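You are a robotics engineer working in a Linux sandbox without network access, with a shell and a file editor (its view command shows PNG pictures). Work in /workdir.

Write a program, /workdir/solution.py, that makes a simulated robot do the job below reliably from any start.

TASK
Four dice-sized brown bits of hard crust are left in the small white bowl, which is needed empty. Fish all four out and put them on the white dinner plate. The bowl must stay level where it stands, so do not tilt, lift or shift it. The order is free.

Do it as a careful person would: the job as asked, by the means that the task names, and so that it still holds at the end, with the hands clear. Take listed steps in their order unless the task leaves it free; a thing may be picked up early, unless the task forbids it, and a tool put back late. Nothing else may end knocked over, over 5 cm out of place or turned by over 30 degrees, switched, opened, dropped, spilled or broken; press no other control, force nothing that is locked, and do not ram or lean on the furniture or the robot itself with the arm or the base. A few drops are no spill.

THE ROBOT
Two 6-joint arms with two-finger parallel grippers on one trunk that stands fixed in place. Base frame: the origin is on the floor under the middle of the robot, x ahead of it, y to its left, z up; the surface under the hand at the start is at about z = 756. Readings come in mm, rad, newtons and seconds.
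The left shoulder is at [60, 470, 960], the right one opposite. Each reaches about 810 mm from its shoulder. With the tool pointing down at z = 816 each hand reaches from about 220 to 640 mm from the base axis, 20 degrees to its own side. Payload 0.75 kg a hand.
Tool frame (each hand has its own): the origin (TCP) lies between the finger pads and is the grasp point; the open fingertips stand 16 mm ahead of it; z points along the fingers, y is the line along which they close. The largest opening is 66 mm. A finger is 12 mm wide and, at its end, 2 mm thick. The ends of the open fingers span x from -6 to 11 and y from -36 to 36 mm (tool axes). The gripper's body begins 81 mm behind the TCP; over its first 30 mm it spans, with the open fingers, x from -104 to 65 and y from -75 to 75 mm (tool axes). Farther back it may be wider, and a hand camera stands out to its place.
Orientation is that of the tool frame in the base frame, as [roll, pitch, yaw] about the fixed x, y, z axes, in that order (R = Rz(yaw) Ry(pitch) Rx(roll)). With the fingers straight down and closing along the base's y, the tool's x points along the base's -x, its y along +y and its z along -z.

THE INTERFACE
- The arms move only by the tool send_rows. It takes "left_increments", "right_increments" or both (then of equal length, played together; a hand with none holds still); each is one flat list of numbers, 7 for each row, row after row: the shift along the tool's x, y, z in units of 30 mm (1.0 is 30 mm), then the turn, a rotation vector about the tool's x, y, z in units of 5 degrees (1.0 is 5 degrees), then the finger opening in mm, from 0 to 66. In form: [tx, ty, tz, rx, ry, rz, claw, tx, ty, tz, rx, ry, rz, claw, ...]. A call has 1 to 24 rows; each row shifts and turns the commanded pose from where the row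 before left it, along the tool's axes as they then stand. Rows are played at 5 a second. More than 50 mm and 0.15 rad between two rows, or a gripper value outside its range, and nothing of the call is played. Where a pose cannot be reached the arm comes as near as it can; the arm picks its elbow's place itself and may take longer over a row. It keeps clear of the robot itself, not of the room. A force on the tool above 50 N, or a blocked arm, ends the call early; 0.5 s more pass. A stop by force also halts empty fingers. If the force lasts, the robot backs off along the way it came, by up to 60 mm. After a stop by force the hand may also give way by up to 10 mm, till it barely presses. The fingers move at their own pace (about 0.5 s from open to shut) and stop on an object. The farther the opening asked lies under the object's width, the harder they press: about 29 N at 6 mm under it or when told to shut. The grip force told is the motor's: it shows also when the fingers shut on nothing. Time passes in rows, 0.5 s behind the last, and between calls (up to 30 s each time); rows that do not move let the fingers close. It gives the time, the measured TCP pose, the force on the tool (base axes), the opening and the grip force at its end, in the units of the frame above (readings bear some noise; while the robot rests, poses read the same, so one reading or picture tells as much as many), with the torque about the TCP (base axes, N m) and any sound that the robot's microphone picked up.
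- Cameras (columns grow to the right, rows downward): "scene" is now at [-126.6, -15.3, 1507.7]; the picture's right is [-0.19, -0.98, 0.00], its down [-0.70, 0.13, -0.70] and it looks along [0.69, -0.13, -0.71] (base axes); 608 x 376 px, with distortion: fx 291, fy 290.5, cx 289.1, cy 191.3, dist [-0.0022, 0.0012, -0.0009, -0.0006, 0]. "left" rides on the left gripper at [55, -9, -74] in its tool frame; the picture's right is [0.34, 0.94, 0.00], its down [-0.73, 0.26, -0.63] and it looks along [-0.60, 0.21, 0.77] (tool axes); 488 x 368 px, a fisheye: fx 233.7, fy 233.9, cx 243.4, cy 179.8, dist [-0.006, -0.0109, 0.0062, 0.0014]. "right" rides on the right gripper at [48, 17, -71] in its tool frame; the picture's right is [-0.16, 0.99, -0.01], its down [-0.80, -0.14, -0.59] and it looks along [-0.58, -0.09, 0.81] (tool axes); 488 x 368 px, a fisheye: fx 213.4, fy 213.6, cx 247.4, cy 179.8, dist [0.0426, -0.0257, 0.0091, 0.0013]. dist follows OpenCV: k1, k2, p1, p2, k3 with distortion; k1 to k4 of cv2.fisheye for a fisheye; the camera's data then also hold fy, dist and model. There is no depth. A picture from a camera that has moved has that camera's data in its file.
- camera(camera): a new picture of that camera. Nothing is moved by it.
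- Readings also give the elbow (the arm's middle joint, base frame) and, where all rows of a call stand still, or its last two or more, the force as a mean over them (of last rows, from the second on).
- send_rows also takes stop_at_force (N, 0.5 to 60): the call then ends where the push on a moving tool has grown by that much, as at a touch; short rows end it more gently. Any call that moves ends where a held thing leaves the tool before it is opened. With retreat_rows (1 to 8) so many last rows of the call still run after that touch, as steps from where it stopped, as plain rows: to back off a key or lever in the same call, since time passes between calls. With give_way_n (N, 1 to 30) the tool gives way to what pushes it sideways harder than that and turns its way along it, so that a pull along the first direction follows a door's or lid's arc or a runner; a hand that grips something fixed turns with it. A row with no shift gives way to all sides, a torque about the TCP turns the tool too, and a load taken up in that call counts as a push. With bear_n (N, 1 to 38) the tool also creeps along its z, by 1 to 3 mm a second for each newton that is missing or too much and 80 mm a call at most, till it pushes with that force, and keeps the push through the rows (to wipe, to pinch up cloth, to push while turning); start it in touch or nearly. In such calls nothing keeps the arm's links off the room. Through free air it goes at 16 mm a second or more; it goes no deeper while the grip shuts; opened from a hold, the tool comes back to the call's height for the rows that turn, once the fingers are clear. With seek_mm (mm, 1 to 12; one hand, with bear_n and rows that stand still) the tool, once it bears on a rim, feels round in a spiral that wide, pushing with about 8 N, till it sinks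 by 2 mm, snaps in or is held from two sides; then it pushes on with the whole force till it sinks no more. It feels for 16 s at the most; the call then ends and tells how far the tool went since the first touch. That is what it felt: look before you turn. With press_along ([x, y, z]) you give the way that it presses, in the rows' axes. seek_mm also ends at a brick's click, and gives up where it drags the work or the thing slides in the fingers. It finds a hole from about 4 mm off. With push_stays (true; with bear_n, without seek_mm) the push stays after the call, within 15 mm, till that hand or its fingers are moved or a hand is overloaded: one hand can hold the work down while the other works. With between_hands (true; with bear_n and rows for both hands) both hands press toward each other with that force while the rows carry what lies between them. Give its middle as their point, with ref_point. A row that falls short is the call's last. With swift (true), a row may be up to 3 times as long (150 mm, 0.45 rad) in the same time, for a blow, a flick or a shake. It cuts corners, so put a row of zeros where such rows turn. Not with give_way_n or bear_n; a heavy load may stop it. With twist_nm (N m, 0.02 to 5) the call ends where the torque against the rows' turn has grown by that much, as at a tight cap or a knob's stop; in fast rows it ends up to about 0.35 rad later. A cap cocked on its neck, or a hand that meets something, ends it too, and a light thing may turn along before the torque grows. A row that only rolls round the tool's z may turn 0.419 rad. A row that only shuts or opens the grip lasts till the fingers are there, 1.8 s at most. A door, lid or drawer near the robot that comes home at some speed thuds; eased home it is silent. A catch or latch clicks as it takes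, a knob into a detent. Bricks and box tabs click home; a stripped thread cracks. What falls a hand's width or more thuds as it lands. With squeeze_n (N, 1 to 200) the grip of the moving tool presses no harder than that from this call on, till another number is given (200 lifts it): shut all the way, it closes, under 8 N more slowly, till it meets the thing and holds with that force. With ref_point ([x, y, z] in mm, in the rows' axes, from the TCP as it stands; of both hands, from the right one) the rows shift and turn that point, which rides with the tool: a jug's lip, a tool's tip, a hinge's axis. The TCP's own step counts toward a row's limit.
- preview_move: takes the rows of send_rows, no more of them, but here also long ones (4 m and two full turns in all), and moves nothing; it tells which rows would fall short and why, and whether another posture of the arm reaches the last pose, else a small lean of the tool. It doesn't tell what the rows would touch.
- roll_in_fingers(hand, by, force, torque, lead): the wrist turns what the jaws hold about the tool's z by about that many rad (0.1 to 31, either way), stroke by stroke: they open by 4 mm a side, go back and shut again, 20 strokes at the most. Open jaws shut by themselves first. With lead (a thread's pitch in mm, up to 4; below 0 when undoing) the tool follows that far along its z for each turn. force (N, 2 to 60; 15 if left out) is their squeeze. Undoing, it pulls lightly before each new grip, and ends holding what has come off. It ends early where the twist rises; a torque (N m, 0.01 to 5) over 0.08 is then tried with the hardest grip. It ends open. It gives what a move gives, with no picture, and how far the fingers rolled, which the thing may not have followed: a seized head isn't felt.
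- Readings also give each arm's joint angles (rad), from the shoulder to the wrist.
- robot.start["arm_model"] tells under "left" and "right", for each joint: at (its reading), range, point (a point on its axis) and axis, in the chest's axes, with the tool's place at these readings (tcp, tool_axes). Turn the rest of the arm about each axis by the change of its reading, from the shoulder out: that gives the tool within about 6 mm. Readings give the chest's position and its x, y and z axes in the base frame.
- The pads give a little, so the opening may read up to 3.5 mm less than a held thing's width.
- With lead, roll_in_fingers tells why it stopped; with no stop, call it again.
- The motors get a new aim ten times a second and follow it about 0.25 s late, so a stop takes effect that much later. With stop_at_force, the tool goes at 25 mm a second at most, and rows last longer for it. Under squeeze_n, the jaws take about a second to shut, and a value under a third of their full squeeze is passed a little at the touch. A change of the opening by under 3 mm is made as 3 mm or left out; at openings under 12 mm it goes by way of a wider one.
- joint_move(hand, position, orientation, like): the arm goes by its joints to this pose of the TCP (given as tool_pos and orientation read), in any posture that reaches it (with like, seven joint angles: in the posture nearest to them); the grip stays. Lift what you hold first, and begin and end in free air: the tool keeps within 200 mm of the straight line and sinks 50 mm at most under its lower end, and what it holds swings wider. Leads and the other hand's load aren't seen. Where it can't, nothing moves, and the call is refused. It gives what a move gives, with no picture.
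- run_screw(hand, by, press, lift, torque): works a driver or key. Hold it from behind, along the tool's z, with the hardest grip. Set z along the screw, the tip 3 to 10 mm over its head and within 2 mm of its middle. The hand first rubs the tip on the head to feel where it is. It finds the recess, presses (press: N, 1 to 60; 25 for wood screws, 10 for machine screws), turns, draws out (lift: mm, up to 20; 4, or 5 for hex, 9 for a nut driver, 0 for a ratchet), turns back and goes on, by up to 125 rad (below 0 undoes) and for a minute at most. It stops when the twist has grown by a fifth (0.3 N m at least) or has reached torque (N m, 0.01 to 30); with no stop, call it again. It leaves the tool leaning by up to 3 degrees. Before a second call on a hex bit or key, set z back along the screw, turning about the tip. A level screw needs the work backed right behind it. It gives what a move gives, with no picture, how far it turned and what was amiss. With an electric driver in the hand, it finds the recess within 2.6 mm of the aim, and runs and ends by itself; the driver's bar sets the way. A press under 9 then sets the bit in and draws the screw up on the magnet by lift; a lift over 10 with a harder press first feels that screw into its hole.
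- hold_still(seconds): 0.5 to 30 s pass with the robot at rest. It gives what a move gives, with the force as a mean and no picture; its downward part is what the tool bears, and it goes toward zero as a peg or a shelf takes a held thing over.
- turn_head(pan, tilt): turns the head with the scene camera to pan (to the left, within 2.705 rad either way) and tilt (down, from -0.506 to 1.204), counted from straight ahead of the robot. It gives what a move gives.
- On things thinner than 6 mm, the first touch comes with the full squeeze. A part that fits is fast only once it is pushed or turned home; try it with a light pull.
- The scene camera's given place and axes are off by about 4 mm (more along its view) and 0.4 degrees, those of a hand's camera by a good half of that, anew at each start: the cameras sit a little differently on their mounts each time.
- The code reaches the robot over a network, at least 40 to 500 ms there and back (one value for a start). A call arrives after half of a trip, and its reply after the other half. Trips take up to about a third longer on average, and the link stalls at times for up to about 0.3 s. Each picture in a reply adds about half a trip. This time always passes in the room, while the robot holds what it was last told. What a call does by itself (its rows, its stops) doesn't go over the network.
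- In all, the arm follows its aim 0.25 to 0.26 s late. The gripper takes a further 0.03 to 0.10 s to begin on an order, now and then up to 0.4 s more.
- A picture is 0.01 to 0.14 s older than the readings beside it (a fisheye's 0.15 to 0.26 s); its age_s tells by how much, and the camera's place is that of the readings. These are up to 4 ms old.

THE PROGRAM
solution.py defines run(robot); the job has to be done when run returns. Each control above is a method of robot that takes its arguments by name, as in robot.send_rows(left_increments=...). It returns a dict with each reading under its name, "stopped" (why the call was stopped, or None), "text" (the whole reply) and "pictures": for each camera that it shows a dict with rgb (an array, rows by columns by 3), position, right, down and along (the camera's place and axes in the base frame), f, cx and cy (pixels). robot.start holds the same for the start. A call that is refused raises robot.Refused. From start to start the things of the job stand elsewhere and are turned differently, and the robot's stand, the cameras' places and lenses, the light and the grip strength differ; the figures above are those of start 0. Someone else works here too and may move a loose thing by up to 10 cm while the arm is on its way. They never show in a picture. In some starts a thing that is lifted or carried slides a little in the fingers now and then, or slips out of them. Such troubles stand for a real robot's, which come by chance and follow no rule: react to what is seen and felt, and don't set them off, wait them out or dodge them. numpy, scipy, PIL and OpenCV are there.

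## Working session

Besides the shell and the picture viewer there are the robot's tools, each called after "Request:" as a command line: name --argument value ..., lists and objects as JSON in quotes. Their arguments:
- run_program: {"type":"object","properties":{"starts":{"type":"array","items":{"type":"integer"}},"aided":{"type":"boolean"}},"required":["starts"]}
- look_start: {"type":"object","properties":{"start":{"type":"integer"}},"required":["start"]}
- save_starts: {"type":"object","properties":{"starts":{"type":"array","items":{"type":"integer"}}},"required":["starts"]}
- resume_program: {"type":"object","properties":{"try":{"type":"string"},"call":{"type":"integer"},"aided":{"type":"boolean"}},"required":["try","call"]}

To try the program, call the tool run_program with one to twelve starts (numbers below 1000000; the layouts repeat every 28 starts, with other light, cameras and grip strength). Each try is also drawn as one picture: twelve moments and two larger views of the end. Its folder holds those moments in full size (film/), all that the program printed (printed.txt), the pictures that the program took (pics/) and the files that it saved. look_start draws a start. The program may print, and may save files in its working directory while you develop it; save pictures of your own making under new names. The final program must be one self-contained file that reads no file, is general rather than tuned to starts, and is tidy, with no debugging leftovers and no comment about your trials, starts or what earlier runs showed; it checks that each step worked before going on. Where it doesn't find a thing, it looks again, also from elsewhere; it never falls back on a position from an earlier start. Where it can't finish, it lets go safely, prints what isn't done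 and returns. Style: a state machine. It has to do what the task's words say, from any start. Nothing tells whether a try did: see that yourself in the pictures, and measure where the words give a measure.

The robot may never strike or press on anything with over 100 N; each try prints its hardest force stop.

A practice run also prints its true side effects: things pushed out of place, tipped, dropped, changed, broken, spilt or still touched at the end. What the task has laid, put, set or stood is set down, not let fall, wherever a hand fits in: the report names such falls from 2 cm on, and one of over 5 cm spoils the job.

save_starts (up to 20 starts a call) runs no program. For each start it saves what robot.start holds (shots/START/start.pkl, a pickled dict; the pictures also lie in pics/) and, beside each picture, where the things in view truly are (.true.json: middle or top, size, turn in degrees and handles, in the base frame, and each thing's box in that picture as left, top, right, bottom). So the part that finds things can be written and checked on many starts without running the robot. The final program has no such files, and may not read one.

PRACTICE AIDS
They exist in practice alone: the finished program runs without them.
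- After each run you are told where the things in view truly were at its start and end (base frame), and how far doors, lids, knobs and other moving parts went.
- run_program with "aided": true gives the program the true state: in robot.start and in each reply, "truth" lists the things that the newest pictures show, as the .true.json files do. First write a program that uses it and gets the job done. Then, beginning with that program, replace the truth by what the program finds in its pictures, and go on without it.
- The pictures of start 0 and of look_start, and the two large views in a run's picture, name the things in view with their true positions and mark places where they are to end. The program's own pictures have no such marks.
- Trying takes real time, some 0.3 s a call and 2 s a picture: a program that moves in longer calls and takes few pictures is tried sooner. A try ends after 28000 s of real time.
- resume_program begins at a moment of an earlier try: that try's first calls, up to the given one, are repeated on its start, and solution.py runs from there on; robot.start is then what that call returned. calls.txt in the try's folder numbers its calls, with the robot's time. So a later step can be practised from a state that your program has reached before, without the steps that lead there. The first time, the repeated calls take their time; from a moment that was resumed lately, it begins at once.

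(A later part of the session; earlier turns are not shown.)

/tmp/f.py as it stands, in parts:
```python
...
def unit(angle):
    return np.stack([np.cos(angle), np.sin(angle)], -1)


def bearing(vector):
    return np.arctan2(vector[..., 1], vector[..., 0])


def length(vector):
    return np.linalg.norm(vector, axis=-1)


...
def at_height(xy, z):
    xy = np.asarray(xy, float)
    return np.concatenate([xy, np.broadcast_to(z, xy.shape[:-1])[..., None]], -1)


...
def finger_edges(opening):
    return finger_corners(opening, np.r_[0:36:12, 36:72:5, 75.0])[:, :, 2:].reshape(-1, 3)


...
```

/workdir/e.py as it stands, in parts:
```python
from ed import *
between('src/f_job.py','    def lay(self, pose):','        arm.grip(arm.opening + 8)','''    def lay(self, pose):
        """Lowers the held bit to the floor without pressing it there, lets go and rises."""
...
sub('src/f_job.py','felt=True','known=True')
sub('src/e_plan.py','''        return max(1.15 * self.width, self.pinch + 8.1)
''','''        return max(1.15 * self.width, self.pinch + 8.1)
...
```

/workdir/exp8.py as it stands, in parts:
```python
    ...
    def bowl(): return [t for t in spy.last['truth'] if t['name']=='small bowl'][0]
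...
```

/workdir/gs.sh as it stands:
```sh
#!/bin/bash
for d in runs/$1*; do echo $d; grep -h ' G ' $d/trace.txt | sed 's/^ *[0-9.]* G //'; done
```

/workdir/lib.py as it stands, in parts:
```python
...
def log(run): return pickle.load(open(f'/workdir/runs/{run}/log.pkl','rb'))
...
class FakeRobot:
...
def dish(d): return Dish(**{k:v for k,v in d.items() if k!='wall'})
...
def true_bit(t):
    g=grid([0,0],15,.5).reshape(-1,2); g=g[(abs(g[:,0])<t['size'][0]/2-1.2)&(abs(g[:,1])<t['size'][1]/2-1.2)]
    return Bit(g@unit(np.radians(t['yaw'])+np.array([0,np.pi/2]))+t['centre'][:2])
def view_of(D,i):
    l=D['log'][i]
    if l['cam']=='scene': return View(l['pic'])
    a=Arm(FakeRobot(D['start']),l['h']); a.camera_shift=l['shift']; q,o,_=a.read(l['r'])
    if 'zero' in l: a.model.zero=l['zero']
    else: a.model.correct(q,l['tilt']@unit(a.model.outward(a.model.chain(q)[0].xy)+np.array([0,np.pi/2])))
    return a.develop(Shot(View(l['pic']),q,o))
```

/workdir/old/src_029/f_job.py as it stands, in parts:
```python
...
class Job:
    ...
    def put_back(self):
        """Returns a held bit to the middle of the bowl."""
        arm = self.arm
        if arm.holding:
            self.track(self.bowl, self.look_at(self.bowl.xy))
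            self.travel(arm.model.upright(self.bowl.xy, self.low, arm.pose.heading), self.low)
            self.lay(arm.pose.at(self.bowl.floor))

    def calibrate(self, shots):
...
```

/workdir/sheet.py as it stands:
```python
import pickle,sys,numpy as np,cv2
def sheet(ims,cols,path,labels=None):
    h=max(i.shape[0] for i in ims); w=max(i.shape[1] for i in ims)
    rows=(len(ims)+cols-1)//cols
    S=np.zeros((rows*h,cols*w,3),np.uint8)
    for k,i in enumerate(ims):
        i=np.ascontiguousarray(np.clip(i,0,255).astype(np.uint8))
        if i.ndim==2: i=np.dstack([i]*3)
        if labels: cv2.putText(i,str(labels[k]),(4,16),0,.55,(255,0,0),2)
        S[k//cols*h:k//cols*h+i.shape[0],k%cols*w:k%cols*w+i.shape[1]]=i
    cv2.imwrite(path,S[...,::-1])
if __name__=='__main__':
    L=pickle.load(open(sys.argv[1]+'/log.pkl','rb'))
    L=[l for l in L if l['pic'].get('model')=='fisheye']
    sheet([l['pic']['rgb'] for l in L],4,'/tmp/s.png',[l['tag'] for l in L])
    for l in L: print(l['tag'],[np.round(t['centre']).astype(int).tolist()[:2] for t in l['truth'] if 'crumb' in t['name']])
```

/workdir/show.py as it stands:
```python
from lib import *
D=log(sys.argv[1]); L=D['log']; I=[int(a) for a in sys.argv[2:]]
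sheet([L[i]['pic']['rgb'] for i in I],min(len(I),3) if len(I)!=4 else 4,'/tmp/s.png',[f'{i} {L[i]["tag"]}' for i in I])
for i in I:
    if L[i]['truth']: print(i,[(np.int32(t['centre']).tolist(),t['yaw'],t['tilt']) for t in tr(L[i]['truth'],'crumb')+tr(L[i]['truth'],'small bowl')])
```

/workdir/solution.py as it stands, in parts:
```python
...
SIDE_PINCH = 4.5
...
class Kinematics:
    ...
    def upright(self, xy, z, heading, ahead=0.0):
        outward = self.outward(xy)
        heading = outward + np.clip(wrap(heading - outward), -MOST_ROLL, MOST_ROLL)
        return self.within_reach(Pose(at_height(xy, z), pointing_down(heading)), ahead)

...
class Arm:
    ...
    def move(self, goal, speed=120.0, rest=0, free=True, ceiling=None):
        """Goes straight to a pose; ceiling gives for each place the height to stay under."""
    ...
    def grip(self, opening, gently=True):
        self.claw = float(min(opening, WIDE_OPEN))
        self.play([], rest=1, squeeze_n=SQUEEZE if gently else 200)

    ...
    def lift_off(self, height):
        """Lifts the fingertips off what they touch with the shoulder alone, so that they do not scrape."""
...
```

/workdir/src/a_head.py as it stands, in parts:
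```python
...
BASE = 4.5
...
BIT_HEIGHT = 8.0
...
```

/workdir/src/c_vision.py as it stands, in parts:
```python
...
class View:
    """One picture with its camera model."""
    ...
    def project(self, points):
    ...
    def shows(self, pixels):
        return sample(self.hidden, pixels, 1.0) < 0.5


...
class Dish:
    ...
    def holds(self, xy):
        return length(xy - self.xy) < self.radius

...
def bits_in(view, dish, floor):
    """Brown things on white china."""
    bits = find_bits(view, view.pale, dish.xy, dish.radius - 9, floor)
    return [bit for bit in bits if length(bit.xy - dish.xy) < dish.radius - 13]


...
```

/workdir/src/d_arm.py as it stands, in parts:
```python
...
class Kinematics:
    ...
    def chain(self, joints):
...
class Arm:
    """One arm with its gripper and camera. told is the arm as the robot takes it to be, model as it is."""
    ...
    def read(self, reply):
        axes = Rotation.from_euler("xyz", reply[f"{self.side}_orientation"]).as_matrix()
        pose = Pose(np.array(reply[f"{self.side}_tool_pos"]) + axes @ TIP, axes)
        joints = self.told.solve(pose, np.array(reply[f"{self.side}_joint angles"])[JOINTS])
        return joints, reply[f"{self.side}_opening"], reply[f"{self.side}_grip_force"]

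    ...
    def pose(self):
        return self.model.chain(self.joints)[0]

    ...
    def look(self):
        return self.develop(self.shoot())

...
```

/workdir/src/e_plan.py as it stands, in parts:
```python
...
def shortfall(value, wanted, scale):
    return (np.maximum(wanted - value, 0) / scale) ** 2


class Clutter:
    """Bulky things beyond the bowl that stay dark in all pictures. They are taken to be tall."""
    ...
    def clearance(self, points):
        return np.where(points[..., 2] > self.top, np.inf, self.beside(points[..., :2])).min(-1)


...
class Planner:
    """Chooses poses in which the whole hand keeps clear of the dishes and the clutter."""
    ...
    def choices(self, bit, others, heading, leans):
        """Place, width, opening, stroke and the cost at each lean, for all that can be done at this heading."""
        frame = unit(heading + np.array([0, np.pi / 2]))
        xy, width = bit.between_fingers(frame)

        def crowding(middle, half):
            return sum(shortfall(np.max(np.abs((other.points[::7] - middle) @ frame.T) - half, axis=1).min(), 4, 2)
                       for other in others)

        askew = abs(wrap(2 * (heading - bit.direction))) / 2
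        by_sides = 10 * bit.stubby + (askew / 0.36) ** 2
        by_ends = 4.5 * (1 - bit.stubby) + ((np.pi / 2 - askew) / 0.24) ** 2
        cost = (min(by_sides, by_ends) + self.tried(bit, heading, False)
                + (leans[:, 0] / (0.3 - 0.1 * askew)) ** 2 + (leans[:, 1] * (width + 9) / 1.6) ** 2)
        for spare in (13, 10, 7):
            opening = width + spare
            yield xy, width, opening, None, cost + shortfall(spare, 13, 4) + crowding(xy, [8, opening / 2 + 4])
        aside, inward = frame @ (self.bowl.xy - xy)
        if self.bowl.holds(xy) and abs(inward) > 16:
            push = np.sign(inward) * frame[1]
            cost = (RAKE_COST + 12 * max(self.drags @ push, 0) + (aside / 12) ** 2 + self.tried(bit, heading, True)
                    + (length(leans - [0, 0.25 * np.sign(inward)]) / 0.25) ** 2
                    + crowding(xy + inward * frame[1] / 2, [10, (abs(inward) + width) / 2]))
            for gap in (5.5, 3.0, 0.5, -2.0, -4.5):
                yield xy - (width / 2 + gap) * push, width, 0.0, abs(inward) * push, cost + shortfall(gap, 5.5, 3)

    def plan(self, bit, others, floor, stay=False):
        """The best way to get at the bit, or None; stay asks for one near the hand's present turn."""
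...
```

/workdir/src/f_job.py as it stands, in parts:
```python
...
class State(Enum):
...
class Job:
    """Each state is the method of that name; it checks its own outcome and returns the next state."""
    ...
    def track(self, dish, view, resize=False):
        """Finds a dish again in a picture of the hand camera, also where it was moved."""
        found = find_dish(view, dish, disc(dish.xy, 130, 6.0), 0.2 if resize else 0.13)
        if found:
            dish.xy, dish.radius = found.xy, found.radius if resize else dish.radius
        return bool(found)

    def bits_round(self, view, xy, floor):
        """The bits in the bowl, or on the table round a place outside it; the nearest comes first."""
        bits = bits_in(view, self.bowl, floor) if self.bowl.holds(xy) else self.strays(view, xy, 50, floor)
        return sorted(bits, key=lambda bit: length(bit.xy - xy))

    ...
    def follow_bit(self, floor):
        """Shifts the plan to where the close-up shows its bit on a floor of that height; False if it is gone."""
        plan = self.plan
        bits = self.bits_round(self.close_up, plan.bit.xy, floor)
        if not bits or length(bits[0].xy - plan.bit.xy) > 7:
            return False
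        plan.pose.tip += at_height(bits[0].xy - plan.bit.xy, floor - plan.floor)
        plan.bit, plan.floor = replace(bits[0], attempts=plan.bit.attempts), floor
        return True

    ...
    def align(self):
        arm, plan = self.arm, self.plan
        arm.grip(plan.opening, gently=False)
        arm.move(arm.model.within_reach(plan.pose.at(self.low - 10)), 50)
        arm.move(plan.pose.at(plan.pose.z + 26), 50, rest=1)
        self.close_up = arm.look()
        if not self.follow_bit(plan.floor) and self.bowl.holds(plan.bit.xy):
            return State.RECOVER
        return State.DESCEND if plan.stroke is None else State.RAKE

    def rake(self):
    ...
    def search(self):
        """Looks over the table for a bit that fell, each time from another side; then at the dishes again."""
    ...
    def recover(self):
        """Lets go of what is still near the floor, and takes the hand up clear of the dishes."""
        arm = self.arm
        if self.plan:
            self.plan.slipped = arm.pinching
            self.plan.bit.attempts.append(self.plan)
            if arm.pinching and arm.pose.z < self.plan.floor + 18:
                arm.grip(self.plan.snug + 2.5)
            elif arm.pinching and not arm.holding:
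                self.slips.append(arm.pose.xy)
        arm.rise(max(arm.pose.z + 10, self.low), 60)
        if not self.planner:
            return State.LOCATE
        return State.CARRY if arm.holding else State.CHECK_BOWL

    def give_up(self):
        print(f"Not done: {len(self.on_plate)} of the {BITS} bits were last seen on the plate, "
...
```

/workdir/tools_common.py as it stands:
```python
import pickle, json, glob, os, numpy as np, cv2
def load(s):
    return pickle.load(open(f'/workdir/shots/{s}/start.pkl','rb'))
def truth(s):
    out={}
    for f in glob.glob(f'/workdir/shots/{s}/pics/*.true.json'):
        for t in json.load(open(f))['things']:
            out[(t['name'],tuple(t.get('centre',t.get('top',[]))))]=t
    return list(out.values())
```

```bash
cd /workdir && cat t_wall.py; echo ----; cat lib.py; echo ---; cat gg.sh; cat bt.py
```

```text
from lib import *
import os
R=[]
for run in sorted(os.listdir('runs')):
    if run[:3]<'023' or not os.path.exists(f'runs/{run}/log.pkl'): continue
    D=log(run); L=D['log']; o=[]
    for i,l in enumerate(L):
        if l['tag'] in('APPROACH','CHECK_BOWL'):
            v=view_of(D,i); b=Dish(**l['bowl']); out=length(v.position[:2]-b.xy)-b.radius
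            if out<8: continue
            fs=[find_dish(v,replace(b,wall=w),disc(b.xy,40,6.),.13) for w in(.8,0)]
            q=[f.quality if f else 0 for f in fs]; R.append([out,*q,*[f.radius-b.radius if f else np.nan for f in fs]])
R=np.array(R)
for a,b in((8,15),(15,25),(25,35),(35,50),(50,200)):
    m=(R[:,0]>=a)&(R[:,0]<b)
    if m.any(): print(a,b,m.sum(),(R[m,1:3].mean(0)*100),R[m,1:3].min(0)*100,np.nanmean(R[m,3:],0),np.nanstd(R[m,3:],0))
----
import sys,pickle,glob,time
from sheet import sheet
from cam import dots,Cam
from tools_common import load,truth
exec(''.join(open(f).read() for f in sorted(glob.glob('/workdir/src/*.py'))))
np.set_printoptions(suppress=True,linewidth=200,precision=1)
def log(run): return pickle.load(open(f'/workdir/runs/{run}/log.pkl','rb'))
def tr(T,name): return [t for t in T if name in t['name']]
class FakeRobot:
    def __init__(s,st): s.start=st
def dish(d): return Dish(**{k:v for k,v in d.items() if k!='wall'})
def true_dishes(T):
    tb=tr(T,'small bowl')[0]; tp=tr(T,'dinner plate')[0]; z=tb['foot_top_z']
    return Dish(np.array(tb['centre'][:2]),tb['size'][0]/2,z[1],z[0]+4,.8),Dish(np.array(tp['centre'][:2]),tp['size'][0]/2,z[0]+24,z[0]+5,0)
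def true_bit(t):
    g=grid([0,0],15,.5).reshape(-1,2); g=g[(abs(g[:,0])<t['size'][0]/2-1.2)&(abs(g[:,1])<t['size'][1]/2-1.2)]
    return Bit(g@unit(np.radians(t['yaw'])+np.array([0,np.pi/2]))+t['centre'][:2])
def view_of(D,i):
    l=D['log'][i]
    if l['cam']=='scene': return View(l['pic'])
    a=Arm(FakeRobot(D['start']),l['h']); a.camera_shift=l['shift']; q,o,_=a.read(l['r'])
    if 'zero' in l: a.model.zero=l['zero']
    else: a.model.correct(q,l['tilt']@unit(a.model.outward(a.model.chain(q)[0].xy)+np.array([0,np.pi/2])))
    return a.develop(Shot(View(l['pic']),q,o))
---
#!/bin/bash
./gs.sh $1 | sed -E 's/ f[+-][0-9]+ e[-0-9,]+//; s/ \^[-+][0-9.]+//g; s/ >[-+][0-9.]+//g; s/\([0-2]\)//g; s/ R[0-9]+//' | cut -c1-150
from lib import *
import json,os
run=sys.argv[1]; xy=np.array(list(map(float,sys.argv[2:4]))); rim=float(sys.argv[4]); R=float(sys.argv[5])
C=[l.split() for l in open(f'runs/{run}/calls.txt') if 'camera' in l]
F=sorted(f for f in glob.glob(f'runs/{run}/pics/*.png') if not os.path.basename(f).startswith('000'))
for f,c in zip(F,C):
    if 'scene' in f: continue
    p=json.load(open(f[:-3]+'json')); p['rgb']=cv2.imread(f)[...,::-1]; v=View(p)
    if length(v.position[:2]-xy)>110 or v.position[2]<rim+170: continue
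    d=find_dish(v,Dish(xy,R,rim,rim-48),disc(xy,60,6.),.15)
    if d: print(os.path.basename(f)[:3],'call',c[0],(d.xy-xy).round(),'h%.0f'%np.degrees(bearing(v.axes[:,2])),end=' | ')
```

```bash
cd /workdir && cat > t_hid.py <<'EOF'
from lib import *
import os
R=[]
for run in sorted(os.listdir('runs')):
    if not('046'<=run[:3]<='058') or not os.path.exists(f'runs/{run}/log.pkl'): continue
    D=log(run); L=D['log']
    for i,l in enumerate(L):
        if l['tag']=='ALIGN' and L[i-1]['tag']=='APPROACH':
            b=dish(l['bowl']); v=view_of(D,i); v0=view_of(D,i-1)
            a=Arm(FakeRobot(D['start']),l['h']); a.model.zero=l['zero']; q,o,_=a.read(l['r']); p=a.model.chain(q)[0]
            if not b.holds(p.xy): continue
            B0=bits_in(v0,b,b.floor); 
            if not B0: continue
            b0=min(B0,key=lambda x:length(x.xy-p.xy))
            B=bits_in(v,b,b.floor); b1=min(B,key=lambda x:length(x.xy-b0.xy),default=None)
            vis=v.shows(v.project(at_height(b0.points,b.floor+4))).mean()
            R.append((o,vis,length(b1.xy-b0.xy) if b1 else 99,len(b1.points)/len(b0.points) if b1 else 0))
            if vis<.97 or R[-1][2]>3: print(run,i,np.round(R[-1],2).tolist())
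R=np.array(R); print(len(R),(R[:,0]<3).sum())
EOF
python t_hid.py
```

```text
051_start41 30 [22.2, 0.94, 2.29, 0.97]
051_start42 10 [26.0, 1.0, 34.82, 0.63]
051_start42 36 [20.8, 0.9, 0.75, 0.86]
051_start45 76 [0.0, 0.87, 1.65, 0.83]
051_start47 40 [0.0, 0.96, 0.62, 0.93]
052_start44 22 [0.0, 1.0, 72.12, 1.29]
058_start56 11 [0.0, 0.19, 99.0, 0.0]
73 20
```

```bash
cd /workdir && python - <<'EOF'
import re
def sub(f,a,b):
    s=open(f).read(); assert s.count(a)==1,(f,a,s.count(a)); open(f,'w').write(s.replace(a,b))
sub('src/f_job.py','''        plan = self.plan
        bits = self.bits_round(self.close_up, plan.bit.xy, floor)
        if not bits or length(bits[0].xy - plan.bit.xy) > 7:
            return False
        plan.pose.tip += at_height(bits[0].xy - plan.bit.xy, floor - plan.floor)
''','''        plan, view = self.plan, self.close_up
        hidden = view.shows(view.project(at_height(plan.bit.points, floor + BIT_HEIGHT / 2))).mean() < 0.7
        bits = [plan.bit] if hidden else self.bits_round(view, plan.bit.xy, floor)
        if not bits or length(bits[0].xy - plan.bit.xy) > 7:
            return False
        plan.pose.tip += at_height(bits[0].xy - plan.bit.xy, floor - plan.floor)
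        if self.bowl.holds(plan.pose.xy):
            room = self.bowl.clearance(plan.pose.place(finger_edges(plan.opening)), True)
            plan.pose.tip[:2] += np.clip(1 - room, 0, 7) * unit(bearing(self.bowl.xy - plan.pose.xy))
''')
sub('src/f_job.py','''        self.close_up = arm.look()
        if not self.follow_bit(plan.floor) and self.bowl.holds(plan.bit.xy):
            return State.RECOVER
''','''        self.close_up = arm.look()
        held_up = arm.pose.z > plan.pose.z + 36
        if held_up or not self.follow_bit(plan.floor) and self.bowl.holds(plan.bit.xy):
            return State.RECOVER
''')
sub('src/f_job.py','''        return State.CARRY if arm.holding else State.CHECK_BOWL

    def give_up''','''        if arm.holding:
            return State.CARRY
        return State.CHECK_BOWL if self.bowl.holds(arm.pose.xy) else State.CHECK_PLATE

    def give_up''')
sub('src/e_plan.py','''                + (leans[:, 0] / (0.3 - 0.1 * askew)) ** 2 + (leans[:, 1] * (width + 9) / 1.6) ** 2)
        for spare in (13, 10, 7):
            opening = width + spare
            yield xy, width, opening, None, cost + shortfall(spare, 13, 4) + crowding(xy, [8, opening / 2 + 4])
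        aside, inward = frame @ (self.bowl.xy - xy)
''','''                + ((leans[:, 0] + 0.06) / (0.3 - 0.1 * askew)) ** 2 + (leans[:, 1] * (width + 9) / 1.6) ** 2)
        aside, inward = frame @ (self.bowl.xy - xy)
        for spare, slide in ((13, 0), (10, 0), (7, 0), (10, 2.5), (7, 2.5), (7, 5)):
            place, opening = xy + slide * np.sign(aside) * frame[0], width + spare
            yield place, width, opening, None, (cost + shortfall(spare, 13, 4) + (slide / 1.1) ** 2
                                                + crowding(place, [8, opening / 2 + 4]))
''')
EOF
cat t_plan.py
```

```text
from lib import *
D=log(sys.argv[1]); L=D['log']
views=[View(D['start']['pictures']['scene'])]+[View(l['pic']) for l in L[:6] if l['cam']=='scene']
for i in map(int,sys.argv[2:]):
    l=L[i]; b,p=Dish(**L[i+1]['bowl']),Dish(**l['plate']); C=Clutter(views,b,p,b.floor-CHINA)
    a=Arm(FakeRobot(D['start']),l['h']); a.joints=a.read(l['r'])[0]
    if 'zero' in l: a.model.zero=l['zero']
    P=Planner(a,b,p,C); bits=bits_in(view_of(D,i),b,b.floor)
    for bit in bits:
        t=time.time(); g=P.plan(bit,[o for o in bits if o is not bit],b.floor); t=time.time()-t
        print(i,'r%.0f'%length(bit.xy-b.xy),g and f"o{g.opening:.0f} l{np.degrees(unit(g.pose.heading+np.array([0,np.pi/2]))@g.pose.lean)} room {P.room(g.pose,g.opening):.1f} head {P.headroom(g.pose):.0f} ${g.cost:.1f} {g.stroke}",'%.1fs'%t)
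```

```bash
cd /workdir && cat > t_hug.py <<'EOF'
from lib import *
from multiprocessing import Pool
def job(run):
    D=log(run); L=D['log']
    views=[View(D['start']['pictures']['scene'])]+[View(l['pic']) for l in L[:10] if l['cam']=='scene']
    i=[k for k,l in enumerate(L) if l['tag']=='CHECK_BOWL'][0]
    l=L[i]; b,p=dish(L[i+1]['bowl']),dish(l['plate']); C=Clutter(views,b,p,b.floor-BASE)
    a=Arm(FakeRobot(D['start']),l['h']); a.joints=a.read(l['r'])[0]; a.model.zero=l['zero']
    P=Planner(a,b,p,C); out=[]; t=time.time()
    for rel in (90,45,0):
        row=[]
        for ang in range(0,360,45):
            for r in np.arange(60,20,-.5):
                bit=true_bit(dict(size=[20,11],yaw=ang+rel,centre=b.xy+r*unit(np.radians(ang))))
                if length(bit.points-b.xy).max()+1.2<b.radius-11.5: break
            g=P.plan(bit,[],b.floor)
            row.append('   --' if not g else '%s%4.0f'%('p' if g.stroke is None else 'r',g.cost))
        out.append(' '.join(row))
    return f'{run} R{b.radius:.0f} '+' | '.join(out)+' %.1fs'%((time.time()-t)/24)
if __name__=='__main__':
    for o in Pool(8).map(job,sys.argv[1:]): print(o)
EOF
nproc; ls runs | grep -E '^05[1-2]'; python t_hug.py $(ls runs | grep -E '^051') 
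```

```text
2
051_start40
051_start41
051_start42
051_start43
051_start44
051_start45
051_start46
051_start47
052_start44
051_start40 R72 p  47    -- p  47    -- p  46    -- p  46    -- | p  23 r  32 p  23 p  23 p  22 p  23 p  22 p  23 | p  12 p  43 p  12 p  14 p  12 p  14 p  12 p  14 7.8s
051_start41 R76    --    --    --    --    --    --    --    -- | p  24 p  25 p  24 r  37 r  33 p  26 p  23 r  34 | p  15 p  16 p  14 p  36 p  26 p  16 p  14 p  33 8.0s
051_start42 R69 r  28    -- r  28    -- r  28    -- r  28    -- | p  21 p  23 p  20 p  25 p  20 p  23 p  21 r  30 | p  11 p  14 p  11 p  15 p  11 p  14 p  11 p  23 7.5s
051_start43 R65    -- p  50    -- r  28    -- r  28    -- r  28 | p  21 p  22 p  21 p  22 p  21 p  22 p  21 r  28 | p  12 p  11 p  12 p  11 p  12 p  11 p  12 p  31 7.3s
051_start44 R69    -- r  28    -- r  28    -- r  29    -- r  28 | p  23 p  21 p  23 p  21 p  26 p  21 p  23 r  30 | p  14 p  11 p  13 p  11 p  16 p  11 p  14 p  32 7.4s
051_start45 R70    -- p  47    -- p  47    -- p  47    --    -- | p  23 p  22 p  22 p  22 p  22 p  22 p  23 r  31 | p  13 p  12 p  13 p  11 p  13 p  12 p  13 p  34 7.8s
051_start46 R70    -- p  47    -- p  47    -- p  47    --    -- | p  24 p  21 p  23 p  21 p  23 p  21 p  24 r  31 | p  13 p  13 p  13 p  12 p  13 p  13 p  13 p  38 7.8s
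051_start47 R70 p  48    -- p  47    -- p  50    -- p  48    -- | p  20 p  22 p  20 p  23 p  23 p  23 p  20 r  30 | p  12 p  14 p  12 p  14 p  15 p  14 p  12 p  29 7.8s
```

```bash
cd /workdir && sed -i 's/for spare, slide in ((13, 0), (10, 0), (7, 0), (10, 2.5), (7, 2.5), (7, 5)):/for spare, slide in ((13, 0), (10, 0), (7, 0), (10, 2.5), (7, 2.5), (7, 5), (7, 7.5)):/; s/(slide \/ 1.1)/(slide \/ 1.5)/' src/e_plan.py && sed -i 's/Pool(8)/Pool(2)/; s/(90,45,0)/(90,70)/' t_hug.py && python t_hug.py 051_start40 051_start41 051_start43 051_start45; cat src/*.py dev.py > solution.py
```

```text
051_start40 R72 p  37    -- p  37 p  46 p  37 p  45 p  37 p  46 | r  27 r  26 r  26 r  26 r  26 r  26 r  27 p  32 1.4s
051_start41 R76 p  48 p  50 p  48 p  98 p  99 p  50 p  48    -- | p  33 p  36 p  33 p  52 p  53 p  36 p  33 p  50 1.6s
051_start43 R65 p  45 p  40 p  44 r  28 p  45 r  28 p  45 r  28 | r  25 r  26 r  25 r  26 r  25 r  25 r  25 r  26 1.3s
051_start45 R70 p  46 p  38 p  46 p  37 p  46 p  38 p  46    -- | r  25 r  26 r  25 r  27 r  26 r  28 r  26 r  27 1.4s
```

Request:
resume_program --try "057_start56" --call 288 --aided true

```text
start 56: the program ran to its end; ended at 515 s after 159 calls; force stops 0; side effects: none; picture: runs/064_start56/film.png
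truly, at the start (base frame, mm): crumb of crust middle [342.0, -6.0, 764.0], turned -128.0 degrees; dinner plate middle [557.0, 164.0, 768.0], turned 92.0 degrees; crumb of crust middle [345.0, 18.0, 765.0], turned 178.0 degrees; crumb of crust middle [301.0, -8.0, 764.0], turned -178.0 degrees; crumb of crust middle [305.0, 31.0, 764.0], turned -99.0 degrees; small bowl middle [323.0, 13.0, 787.0], turned 81.0 degrees; nail polish cap middle [476.0, -203.0, 813.0], turned -133.0 degrees; glue stick cap middle [552.0, 453.0, 833.0], turned -90.0 degrees; blank coaster middle [413.0, 299.0, 759.0], turned 113.0 degrees; badge press lever middle [571.0, -17.0, 873.0], turned to -0.0 degrees (shut 0.0, open 21.0); nail polish bottle middle [476.0, -203.0, 779.0], turned -133.0 degrees; glue stick middle [552.0, 453.0, 794.0], turned -90.0 degrees; eraser middle [353.0, 422.0, 767.0], turned -60.0 degrees; badge blank middle [520.0, -137.0, 761.0], turned -16.0 degrees; gold bangle middle [633.0, 353.0, 761.0], turned -90.0 degrees; gel polish cap middle [585.0, -186.0, 813.0], turned -80.0 degrees
truly, at the end (base frame, mm): crumb of crust middle [580.0, 167.0, 766.0], turned -60.0 degrees; dinner plate middle [557.0, 164.0, 768.0], turned 92.0 degrees; crumb of crust middle [530.0, 153.0, 766.0], turned -85.0 degrees; crumb of crust middle [554.0, 199.0, 766.0], turned -136.0 degrees; crumb of crust middle [553.0, 202.0, 769.0], turned 145.0 degrees; small bowl middle [329.0, 15.0, 787.0], turned 82.0 degrees; badge press lever middle [571.0, -17.0, 873.0], turned to -0.0 degrees (shut 0.0, open 21.0); heat press start button middle [702.0, 179.0, 773.0], slid to -0.0 (shut 0.0, open 2.0); badge press middle [614.0, -17.0, 826.0], turned -90.0 degrees; blank coaster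 middle [413.0, 299.0, 759.0], turned 113.0 degrees; gold bangle middle [633.0, 353.0, 761.0], turned -90.0 degrees; silver ring middle [730.0, 32.0, 760.0], turned -92.0 degrees; heat press platen middle [806.0, 224.0, 815.0], turned to -0.0 degrees (shut 0.0, open 80.0); glue stick cap middle [552.0, 453.0, 833.0], turned -90.0 degrees; heat press middle [804.0, 224.0, 786.0], turned -90.0 degrees; glue stick middle [552.0, 453.0, 794.0], turned -90.0 degrees
truly, parts that move: badge press lever turns from 0 (shut) to 21 (open) degrees: -0 at the start, -0 to -0 on the way, -0 at the end; heat press start button slides from 0 (shut) to 2 (open) mm: -0 at the start, -0 to -0 on the way, -0 at the end; heat press platen turns from 0 (shut) to 80 (open) degrees: -0 at the start, -0 to -0 on the way, -0 at the end; desk top drawer slides from 0 (shut) to 447 (open) mm: 0 at the start, 0 to 0 on the way, 0 at the end; label maker z key slides from 0 (shut) to 2 (open) mm: -0 at the start, -0 to -0 on the way, -0 at the end; label maker x key slides from 0 (shut) to 2 (open) mm: -0 at the start, -0 to -0 on the way, -0 at the end
Not done: 3 of the 4 bits were last seen on the plate, 0 in the bowl.
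LOCA1 APPR2 GRAS2 SET_1 SEAR7 bowl 6
```

```bash
cd /workdir && grep -vE '^ *[0-9.]+ +(creep|lift_off|nudge|move)' runs/064_start56/trace.txt | cut -c1-190 | sed -n 1,90p
```

```text
 308.5 LOCATE
 308.5    pic 0 scene
 308.5    dish [332.3  18.3] R73.4 q1.00
 308.5    dish [558.1 167.7] R92.6 q0.72
 308.5 SURVEY
 311.0    pic 1 scene
 312.3       grip [325.3  16.8 929.6] [-12.3, 20.7, -4.7] ([332, 65, 763], -145.0, 137, 17) [[323.0, 13.0]] o 0.0 24.7
 317.9    pic 2 scene
 317.9    pic 3 left
 317.9    dish [313.1   6.1] R75.0 q0.99
 319.4       grip [ 332.7   15.9 1024.6] [8.3, -12.1, 7.2] ([332, 65, 763], -145.0, 137, 17) [[323.0, 13.0]] o 66.0 0.1
 322.0    pic 4 scene
 322.0    pic 5 left
 324.0    pic 6 scene
 324.0    pic 7 left
 324.0    dish [315.3   4.9] R73.7 q0.99
 324.0    dish [320.   10.9] R73.9 q0.97
 324.0    dish [317.2   8.7] R73.5 q1.00
 324.0    dish [322.4  13.5] R72.9 q0.99
 324.0    dish [322.4  13.6] R72.9 q0.97
 324.0    dish [322.6  13.6] R73.1 q1.00
 324.0    dish [322.3  13.5] R72.9 q0.99
 324.0    dish [322.4  13.6] R72.9 q0.97
 324.0    dish [322.5  13.6] R73.1 q1.00
 324.0    calib True [ 1.   0.4 -0.7 -2.6  0.8  0. ] [-3.4 -0.7  5.7] [322.4  13.6] R 73.0 rim 814.4 err -1.00
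 324.0 CHECK_BOWL
 325.9    pic 8 left
 325.9    dish [321.9  13.3] R72.9 q0.97
 325.9    bits [327.2  65.4]:128
 325.9    plan [327.2  65.4] [327.9  62.9 765.8] h-91 l[20.1 -2.9] o24 a49 room 3.1 head 86 $30.5
 325.9 APPROACH
 331.7    pic 9 left
 331.7    dish [326.3  12.5] R72.9 q0.99
 331.7    bits [332.1  66.2]:137
 331.7    plan [332.1  66.2] [332.   64.  765.3] h-96 l[22.9  0. ] o24 a43 room 2.3 head 81 $35.4
 331.7 ALIGN
 333.3       grip [327.5  63.3 835.4] [-1.8, 3.1, 2.7] ([332, 65, 763], -145.0, 137, 17) [[323.0, 13.0]] o 23.2 0.1
 335.8    pic 10 left
 335.8    bits [331.6  66.4]:146
 335.8 DESCEND
 337.9       g [331.8  63.3 778.1] [-0.4, 2.0, 4.3] ([332, 65, 763], -145.0, 137, 17) [[323.0, 13.0]] o 23.2 0.1
 338.6       g [331.5  63.  777.7] [0.9, 1.7, 5.0] ([332, 65, 763], -145.0, 137, 17) [[323.0, 13.0]] o 23.2 0.1
 339.4       g [330.2  63.1 776.4] [-1.1, 2.3, 4.7] ([332, 65, 763], -145.0, 137, 17) [[323.0, 13.0]] o 23.2 0.1
 340.2       g [330.6  63.9 774.8] [-3.2, 6.5, 4.2] ([332, 65, 763], -145.0, 137, 17) [[323.0, 13.0]] o 23.2 0.2
 341.0       g [332.   64.8 771.4] [2.7, -6.5, 3.4] ([332, 65, 763], -145.0, 137, 17) [[323.0, 13.0]] o 23.2 0.0
 342.0       g [330.8  65.3 767.8] [-2.5, 4.4, 2.8] ([332, 65, 763], -145.0, 137, 17) [[323.0, 13.0]] o 23.2 0.1
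 342.7       g [330.7  64.7 767.8] [3.2, -5.4, 2.2] ([332, 65, 763], -145.0, 137, 17) [[323.0, 13.0]] o 23.2 0.0
 343.5       g [331.1  65.7 767.4] [-2.5, 6.3, 3.9] ([332, 65, 763], -145.0, 137, 17) [[323.0, 13.0]] o 23.2 0.0
 344.3       g [330.6  65.8 766. ] [-0.9, 3.6, 4.1] ([332, 65, 763], -145.0, 137, 17) [[323.0, 13.0]] o 23.2 0.1
 345.1       g [329.8  67.1 763.6] [-10.6, 19.4, 4.5] ([332, 66, 763], -146.0, 137, 17) [[323.0, 14.0]] o 23.2 0.0
 345.9       g [329.9  67.1 763.5] [0.5, -1.8, 4.8] ([332, 66, 763], -146.0, 137, 17) [[323.0, 14.0]] o 23.2 0.0
 346.6       g [330.1  66.9 763.4] [4.6, -10.4, 10.7] ([332, 66, 763], -146.0, 137, 17) [[323.0, 14.0]] o 23.0 0.1
 346.6    felt -2.0
 346.6    bits [331.8  66.3]:153
 347.4       g [329.9  67.  763.6] [13.1, -24.0, -6.7] ([332, 66, 763], -146.0, 137, 17) [[323.0, 14.0]] o 23.2 0.1
 348.2       g [329.8  67.  763.6] [2.3, -1.9, -6.0] ([332, 66, 763], -146.0, 137, 17) [[323.0, 14.0]] o 23.2 0.0
 349.0       g [329.8  66.5 764.3] [12.3, -23.1, -7.3] ([332, 66, 763], -146.0, 137, 17) [[323.0, 14.0]] o 23.2 0.1
 349.8       g [331.2  64.6 763.3] [4.0, -7.7, -1.6] ([332, 66, 763], -146.0, 137, 17) [[323.0, 14.0]] o 23.2 0.2
 350.6       g [331.1  64.8 763.3] [12.1, -21.6, -5.0] ([332, 66, 763], -146.0, 137, 17) [[323.0, 14.0]] o 23.5 0.2
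 351.3       g [331.   64.9 763.3] [10.2, -19.9, -6.6] ([332, 66, 763], -146.0, 137, 17) [[323.0, 14.0]] o 23.5 0.1
 352.2       g [330.8  65.2 763.9] [8.9, -17.6, -7.4] ([332, 66, 763], -146.0, 137, 17) [[323.0, 14.0]] o 23.2 0.1
 353.0       g [330.9  64.9 763.8] [8.5, -13.4, -7.4] ([332, 66, 763], -146.0, 137, 17) [[323.0, 14.0]] o 23.2 0.1
 353.8       g [331.2  64.7 765.2] [4.5, -11.1, -7.6] ([332, 66, 763], -146.0, 137, 17) [[323.0, 14.0]] o 23.2 0.0
 354.5       g [330.7  65.4 764. ] [8.7, -16.9, -3.9] ([332, 66, 763], -146.0, 137, 17) [[323.0, 14.0]] o 23.2 0.1
 355.3       g [331.   65.  766.6] [-3.8, 6.0, -4.9] ([332, 66, 763], -146.0, 137, 17) [[323.0, 14.0]] o 23.2 0.1
 356.1       g [331.3  64.  766.2] [1.5, -3.7, 0.1] ([332, 66, 763], -146.0, 137, 17) [[323.0, 14.0]] o 23.2 0.1
 357.4       grip [331.3  64.  766.2] [-4.1, 7.5, -0.1] ([332, 66, 763], -146.0, 137, 17) [[323.0, 14.0]] o 19.2 0.0
 358.2       g [331.4  64.3 764.2] [1.5, -3.8, 5.0] ([332, 66, 763], -146.0, 137, 17) [[323.0, 14.0]] o 19.2 0.1
 358.9       g [330.7  65.2 763.1] [-10.6, 18.0, 5.2] ([333, 66, 763], -147.0, 137, 17) [[323.0, 15.0]] o 19.5 0.5
 358.9 GRASP
 361.2       grip [330.5  65.4 762.9] [-8.6, 13.7, 5.1] ([338, 31, 763], 96.0, 137, 17) [[322.0, 15.0]] o 5.2 0.1
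 361.2 G 336s l23,0 w17/24 R2 c17x12 a49 r54 $35 f-2 e-3,-2(1) ^+1.0 ^+1.8 ^+3.2 >+2.9 o19.2 t137 v-0.2(1) >-0.2 o5.2 t137(1) =5.2 FAIL B2
 361.2 RECOVER
 362.2       grip [329.9  65.6 763.2] [-9.8, 16.2, 6.5] ([345, 30, 763], 96.0, 137, 17) [[329.0, 14.0]] o 22.0 0.0
 364.2 CHECK_BOWL
 366.6    pic 11 left
 366.6    dish [327.7  15.4] R73.2 q0.97
 366.6    bits [342.5  32.2]:135
 366.6    plan [342.5  32.2] [343.6  33.2 763.5] h33 l[-11.5   0. ] o29 a68 room 6.4 head 51 $5.1
 366.6 APPROACH
 375.2    pic 12 left
 375.2    dish [331.   14.7] R72.4 q0.99
 375.2    bits [343.7  28.6]:112
 375.2    plan [343.7  28.6] [344.5  29.4 763.2] h28 l[-8.6  0. ] o29 a75 room 6.5 head 41 $3.9
 375.2 ALIGN
 376.6       grip [343.3  34.  834. ] [0.7, -1.6, 4.6] ([345, 30, 763], 96.0, 137, 17) [[329.0, 15.0]] o 28.8 0.0
 379.2    pic 13 left
 379.2    bits [341.9  28.3]:105
 379.2 DESCEND
 381.5       g [341.3  29.9 770.8] [-8.5, 16.2, 2.9] ([345, 30, 763], 96.0, 137, 17) [[329.0, 15.0]] o 28.8 0.1
```

```bash
cd /workdir && grep -vE '^ *[0-9.]+ +(g |grip|creep|lift_off|nudge|move)' runs/064_start56/trace.txt | cut -c1-190 | sed -n '/ 379.2 DESCEND/,$p' | head -40; python - <<'EOF'
from lib import *
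D=log('064_start56'); print([(i,l['tag']) for i,l in enumerate(D['log'])][12:22])
EOF
python show.py 064_start56 14 15 16
```

```text
 379.2 DESCEND
 387.8    felt -2.0
 387.8    bits [342.7  29.1]:112
 398.4 GRASP
 399.4 LIFT
 405.1 G 379s l-9,0 w16/29 R7 c17x12 a-68 r17 $4 f-2 e-1,0 ^+0.9 ^+2.6 >+2.7 o19.0 t137 v+0.2 >-0.0 o16.5 g3 t138 ^+2.7 o16.5 g2 =16.5 ok B0
 405.1 CARRY
 410.0    pic 14 left
 410.0    dish [557.9 164.6] R87.9 q1.00
 410.0 SET_DOWN
 411.1    pic 15 left
 419.6 CHECK_PLATE
 421.1    pic 16 left
 421.1    dish [556.6 164.2] R89.7 q1.00
 421.1    bits [530.6 152.2]:156 [579.5 169.3]:86 [551.  199.8]:188
 421.1 CHECK_BOWL
 424.5    pic 17 left
 424.5    dish [329.2  15.1] R72.9 q0.98
 424.5    bits
 424.5 CHECK_PLATE
 427.7    pic 18 left
 427.7    dish [556.7 164.4] R89.6 q1.00
 427.7    bits [530.6 152.5]:155 [579.5 169.5]:86 [551.1 200.2]:184
 427.7 SEARCH
 440.9    pic 19 left
 440.9 CHECK_BOWL
 443.8    pic 20 left
 443.8    dish [328.5  15.8] R73.0 q0.98
 443.8    bits
 443.8 CHECK_PLATE
 448.0    pic 21 left
 448.0    dish [557.9 165.7] R90.2 q1.00
 448.0    bits [531.3 153.4]:162 [580.7 170.5]:102 [551.4 201.5]:204
 448.0 SEARCH
 453.6    pic 22 left
 453.6 CHECK_BOWL
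 456.7    pic 23 left
 456.7    dish [328.1  15.8] R73.5 q0.95
 456.7    bits
 456.7 CHECK_PLATE
[(12, 'APPROACH'), (13, 'ALIGN'), (14, 'CARRY'), (15, 'SET_DOWN'), (16, 'CHECK_PLATE'), (17, 'CHECK_BOWL'), (18, 'CHECK_PLATE'), (19, 'SEARCH'), (20, 'CHECK_BOWL'), (21, 'CHECK_PLATE')]
14 [([580, 167, 766], -60.0, 0), ([530, 153, 766], -85.0, 0), ([554, 199, 766], -136.0, 0), ([552, 200, 802], 139.0, 130), ([329, 15, 787], 82.0, 0)]
15 [([580, 167, 766], -60.0, 0), ([530, 153, 766], -85.0, 0), ([554, 199, 766], -136.0, 0), ([553, 194, 790], 139.0, 129), ([329, 15, 787], 82.0, 0)]
16 [([580, 167, 766], -60.0, 0), ([530, 153, 766], -85.0, 0), ([554, 199, 766], -136.0, 0), ([553, 202, 769], 145.0, 111), ([329, 15, 787], 82.0, 0)]
```

View /tmp/s.png

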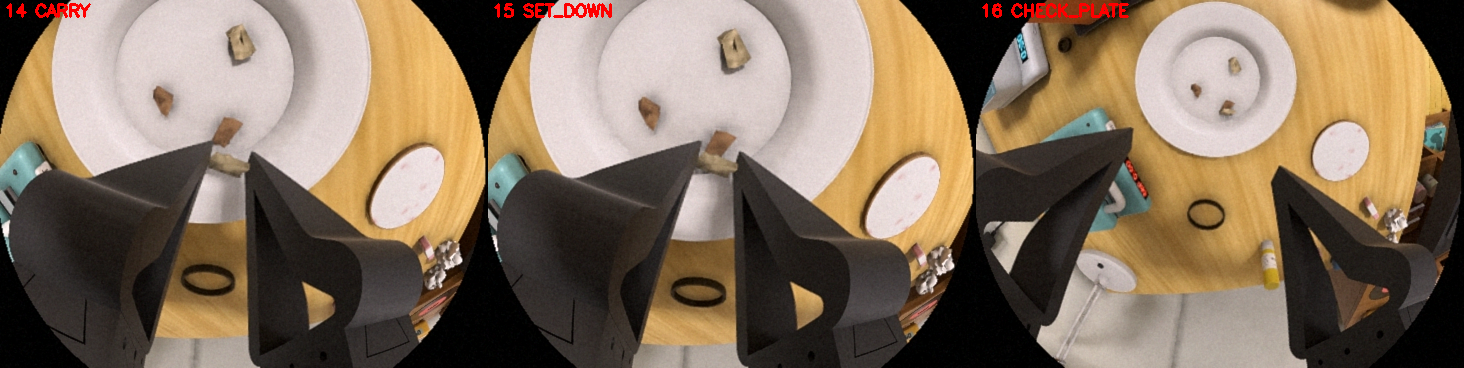

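```bash
cd /workdir && cat > t_reopen.py <<'EOF'
import glob,re,numpy as np
R=[]
for f in sorted(glob.glob('runs/*/trace.txt')):
    if f[5:8]<'044': continue
    L=open(f).read().split('\n'); last=None
    for i,l in enumerate(L):
        m=re.search(r'\[\[([-\d.]+), ([-\d.]+)\]\] o ([\d.]+) ([\d.]+)',l)
        if m:
            cur=np.array(list(map(float,m.groups())))
            if ' grip ' in l and L[i-1].endswith('RECOVER') and last is not None:
                R.append((np.hypot(*(cur-last)[:2]),last[2],last[3],'LIFT' in ' '.join(L[i-8:i])))
            last=cur
R=np.array(R); print(len(R))
for n,m in(('empty floor',(R[:,2]<1)&(R[:,3]==0)),('held floor',(R[:,2]>=1)&(R[:,3]==0)),('lift',R[:,3]==1)): print(n,m.sum(),np.sort(R[m,0].round())[::-1][:25])
EOF
python t_reopen.py; sed -n 1,60p farm.py
```

```text
18
empty floor 2 [7. 1.]
held floor 9 [4. 2. 2. 0. 0. 0. 0. 0. 0.]
lift 7 [6. 2. 1. 0. 0. 0. 0.]

import pickle, time
def run(robot):
    global RAKE_COST
    RAKE_COST=1000
    class Spy:
        def __init__(s): s.start=robot.start; s.Refused=robot.Refused; s.last=robot.start; s.rec=None; s.phase=''
        def __getattr__(s,n): return getattr(robot,n)
        def send_rows(s,**k):
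            r=s.last=robot.send_rows(**k)
            if s.rec is not None:
                tip=a.model.chain(a.read(r)[0])[0].tip
                c=min(C(),key=lambda t:length(np.subtract(t['size'],s.rec['size']))*30+length(tip-t['centre']))
                s.rec['steps'].append((s.phase,r['clock'],tip,r[a.side+'_opening'],r[a.side+'_grip_force'],B()['centre'],B()['tilt'],c['centre'],c['yaw'],c['tilt'],r['stopped']))
            return r
    spy=Spy(); j=Job(spy); j.visits[State.SURVEY]=1
    j.locate(); j.survey(); j.check_bowl(); a=j.arm; b=j.bowl; rng=np.random.default_rng()
    B=lambda:[t for t in spy.last['truth'] if t['name']=='small bowl'][0]
    C=lambda:[t for t in spy.last['truth'] if 'crumb' in t['name']]
    a.grip(30,False)
    off=b.xy-B()['centre'][:2]; out=[]
    def tb(t):
        g=grid([0,0],15,.5).reshape(-1,2); g=g[(abs(g[:,0])<t['size'][0]/2-1.0)&(abs(g[:,1])<t['size'][1]/2-0.8)]
        return Bit(g@unit(np.radians(t['yaw']+rng.normal(0,6))+np.array([0,np.pi/2]))+t['centre'][:2]+off)
    j.follow_bit=lambda floor: True
    def feel(pose):
        a.move(pose.at(pose.z+(6 if len(j.floors)>3 else 13)),35,free=False); a.creep_down(pose); return a.pose.z-pose.z
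    j.feel_floor=feel
    t0=time.time()
    while len(out)<CYCLES and time.time()-t0<SECONDS:
        b.xy=B()['centre'][:2]+off
        T=[t for t in C() if length(t['centre'][:2]+off-b.xy)<b.radius-5]; near=[i for i,t in enumerate(T) if length(t['centre'][:2]+off-b.xy)<44]
        if not near: break
        bits=[tb(t) for t in T]; i=rng.choice(near); bit=bits[i]
        v=variant(rng,T[i]); bit.__dict__['stubby']=v['stubby']
        j.plan=p=j.planner.plan(bit,bits[:i]+bits[i+1:],b.floor)
        if not p: out.append(None); continue
        rec=spy.rec=dict(v,size=T[i]['size'],tilt=T[i]['tilt'],askew=np.degrees(wrap(2*(p.pose.heading-np.radians(T[i]['yaw'])))/2),lean=np.degrees(unit(p.pose.heading+np.array([0,np.pi/2]))@p.pose.lean),heading=p.pose.heading,roll=a.model.roll(p.pose),cost=p.cost,pinch=p.pinch,b0=B()['centre'],c0=T[i]['centre'],steps=[],ok=False,floor=b.floor,off=off)
        out.append(rec)
        try:
            spy.phase='go'; a.claw=p.opening
            a.move(a.model.within_reach(p.pose.at(j.low-5)),150); a.move(p.pose.at(p.pose.z+26),50)
            spy.phase='descend'; descend(j,v)
            if pick(j,v,spy):
                spy.phase='carry'
                spots=disc(B()['centre'][:2]+off,24,3.); gap=np.min([length(spots-o.xy) for o in bits[:i]+bits[i+1:]]+[np.full(len(spots),30)],axis=0)+rng.random(len(spots))*3
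                spot=a.model.upright(spots[gap.argmax()],b.floor,a.model.outward(b.xy)+rng.uniform(-1.5,1.5))
                for lean in np.arange(0,.4,.04):
                    spot=Pose(spot.tip,pointing_down(spot.heading,lean*unit(bearing(b.xy-spot.xy))))
                    if j.planner.room(spot,a.opening+8)>4: break
                a.move(spot.at(j.low),110,rest=3)
                if a.holding:
                    rec['ok']=True; spy.phase='lay'; a.move(spot.at(spot.z+p.hang(spot.axes)+1),70,free=False); a.grip(a.opening+8); a.rise(j.low); continue
        except Interrupted as x: rec['stop']=(spy.phase,str(x))
        finally:
            if len(out)%10==0: pickle.dump(out,open('farm.pkl','wb'))
        spy.phase='recover'
        for _ in range(3):
            try: a.grip(p.snug+2.5); a.rise(j.low,60); break
            except Interrupted: pass
```

```bash
cd /workdir && python - <<'EOF'
def sub(f,a,b):
    s=open(f).read(); assert s.count(a)==1,(f,a,s.count(a)); open(f,'w').write(s.replace(a,b))
sub('src/f_job.py','''            if arm.pinching and arm.pose.z < self.plan.floor + 18:
                arm.grip''','''            if arm.pinching and arm.pose.z < self.plan.floor + 18:
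                if not arm.holding:
                    arm.lift_off(0.9)
                arm.grip''')
EOF
cat > hug.py <<'EOF'

_carry=Job.carry; _n=[0]; _rng=np.random.default_rng()
def carry(s):
    if _n[0]>=DROPS or not s.bowl.holds(s.plan.bit.xy): return _carry(s)
    a=s.arm; _n[0]+=1
    s.track(s.bowl,a.look())
    along=a.pose.heading+s.plan.bit.direction-s.plan.pose.heading
    opts=[a.model.upright(s.bowl.xy+unit(along+k*np.pi/2+_rng.normal(0,.15))*(s.bowl.radius-15),s.low-12,a.pose.heading) for k in(1,-1)]
    a.move(max(opts,key=s.planner.headroom),60,rest=2)
    a.grip(a.opening+6); a.grip(SIDE_PINCH)
    return State.RECOVER
Job.carry=carry
EOF
(cat src/*.py; echo "DROPS=3"; cat hug.py dev.py) > solution.py
```

```text
(no output)
```

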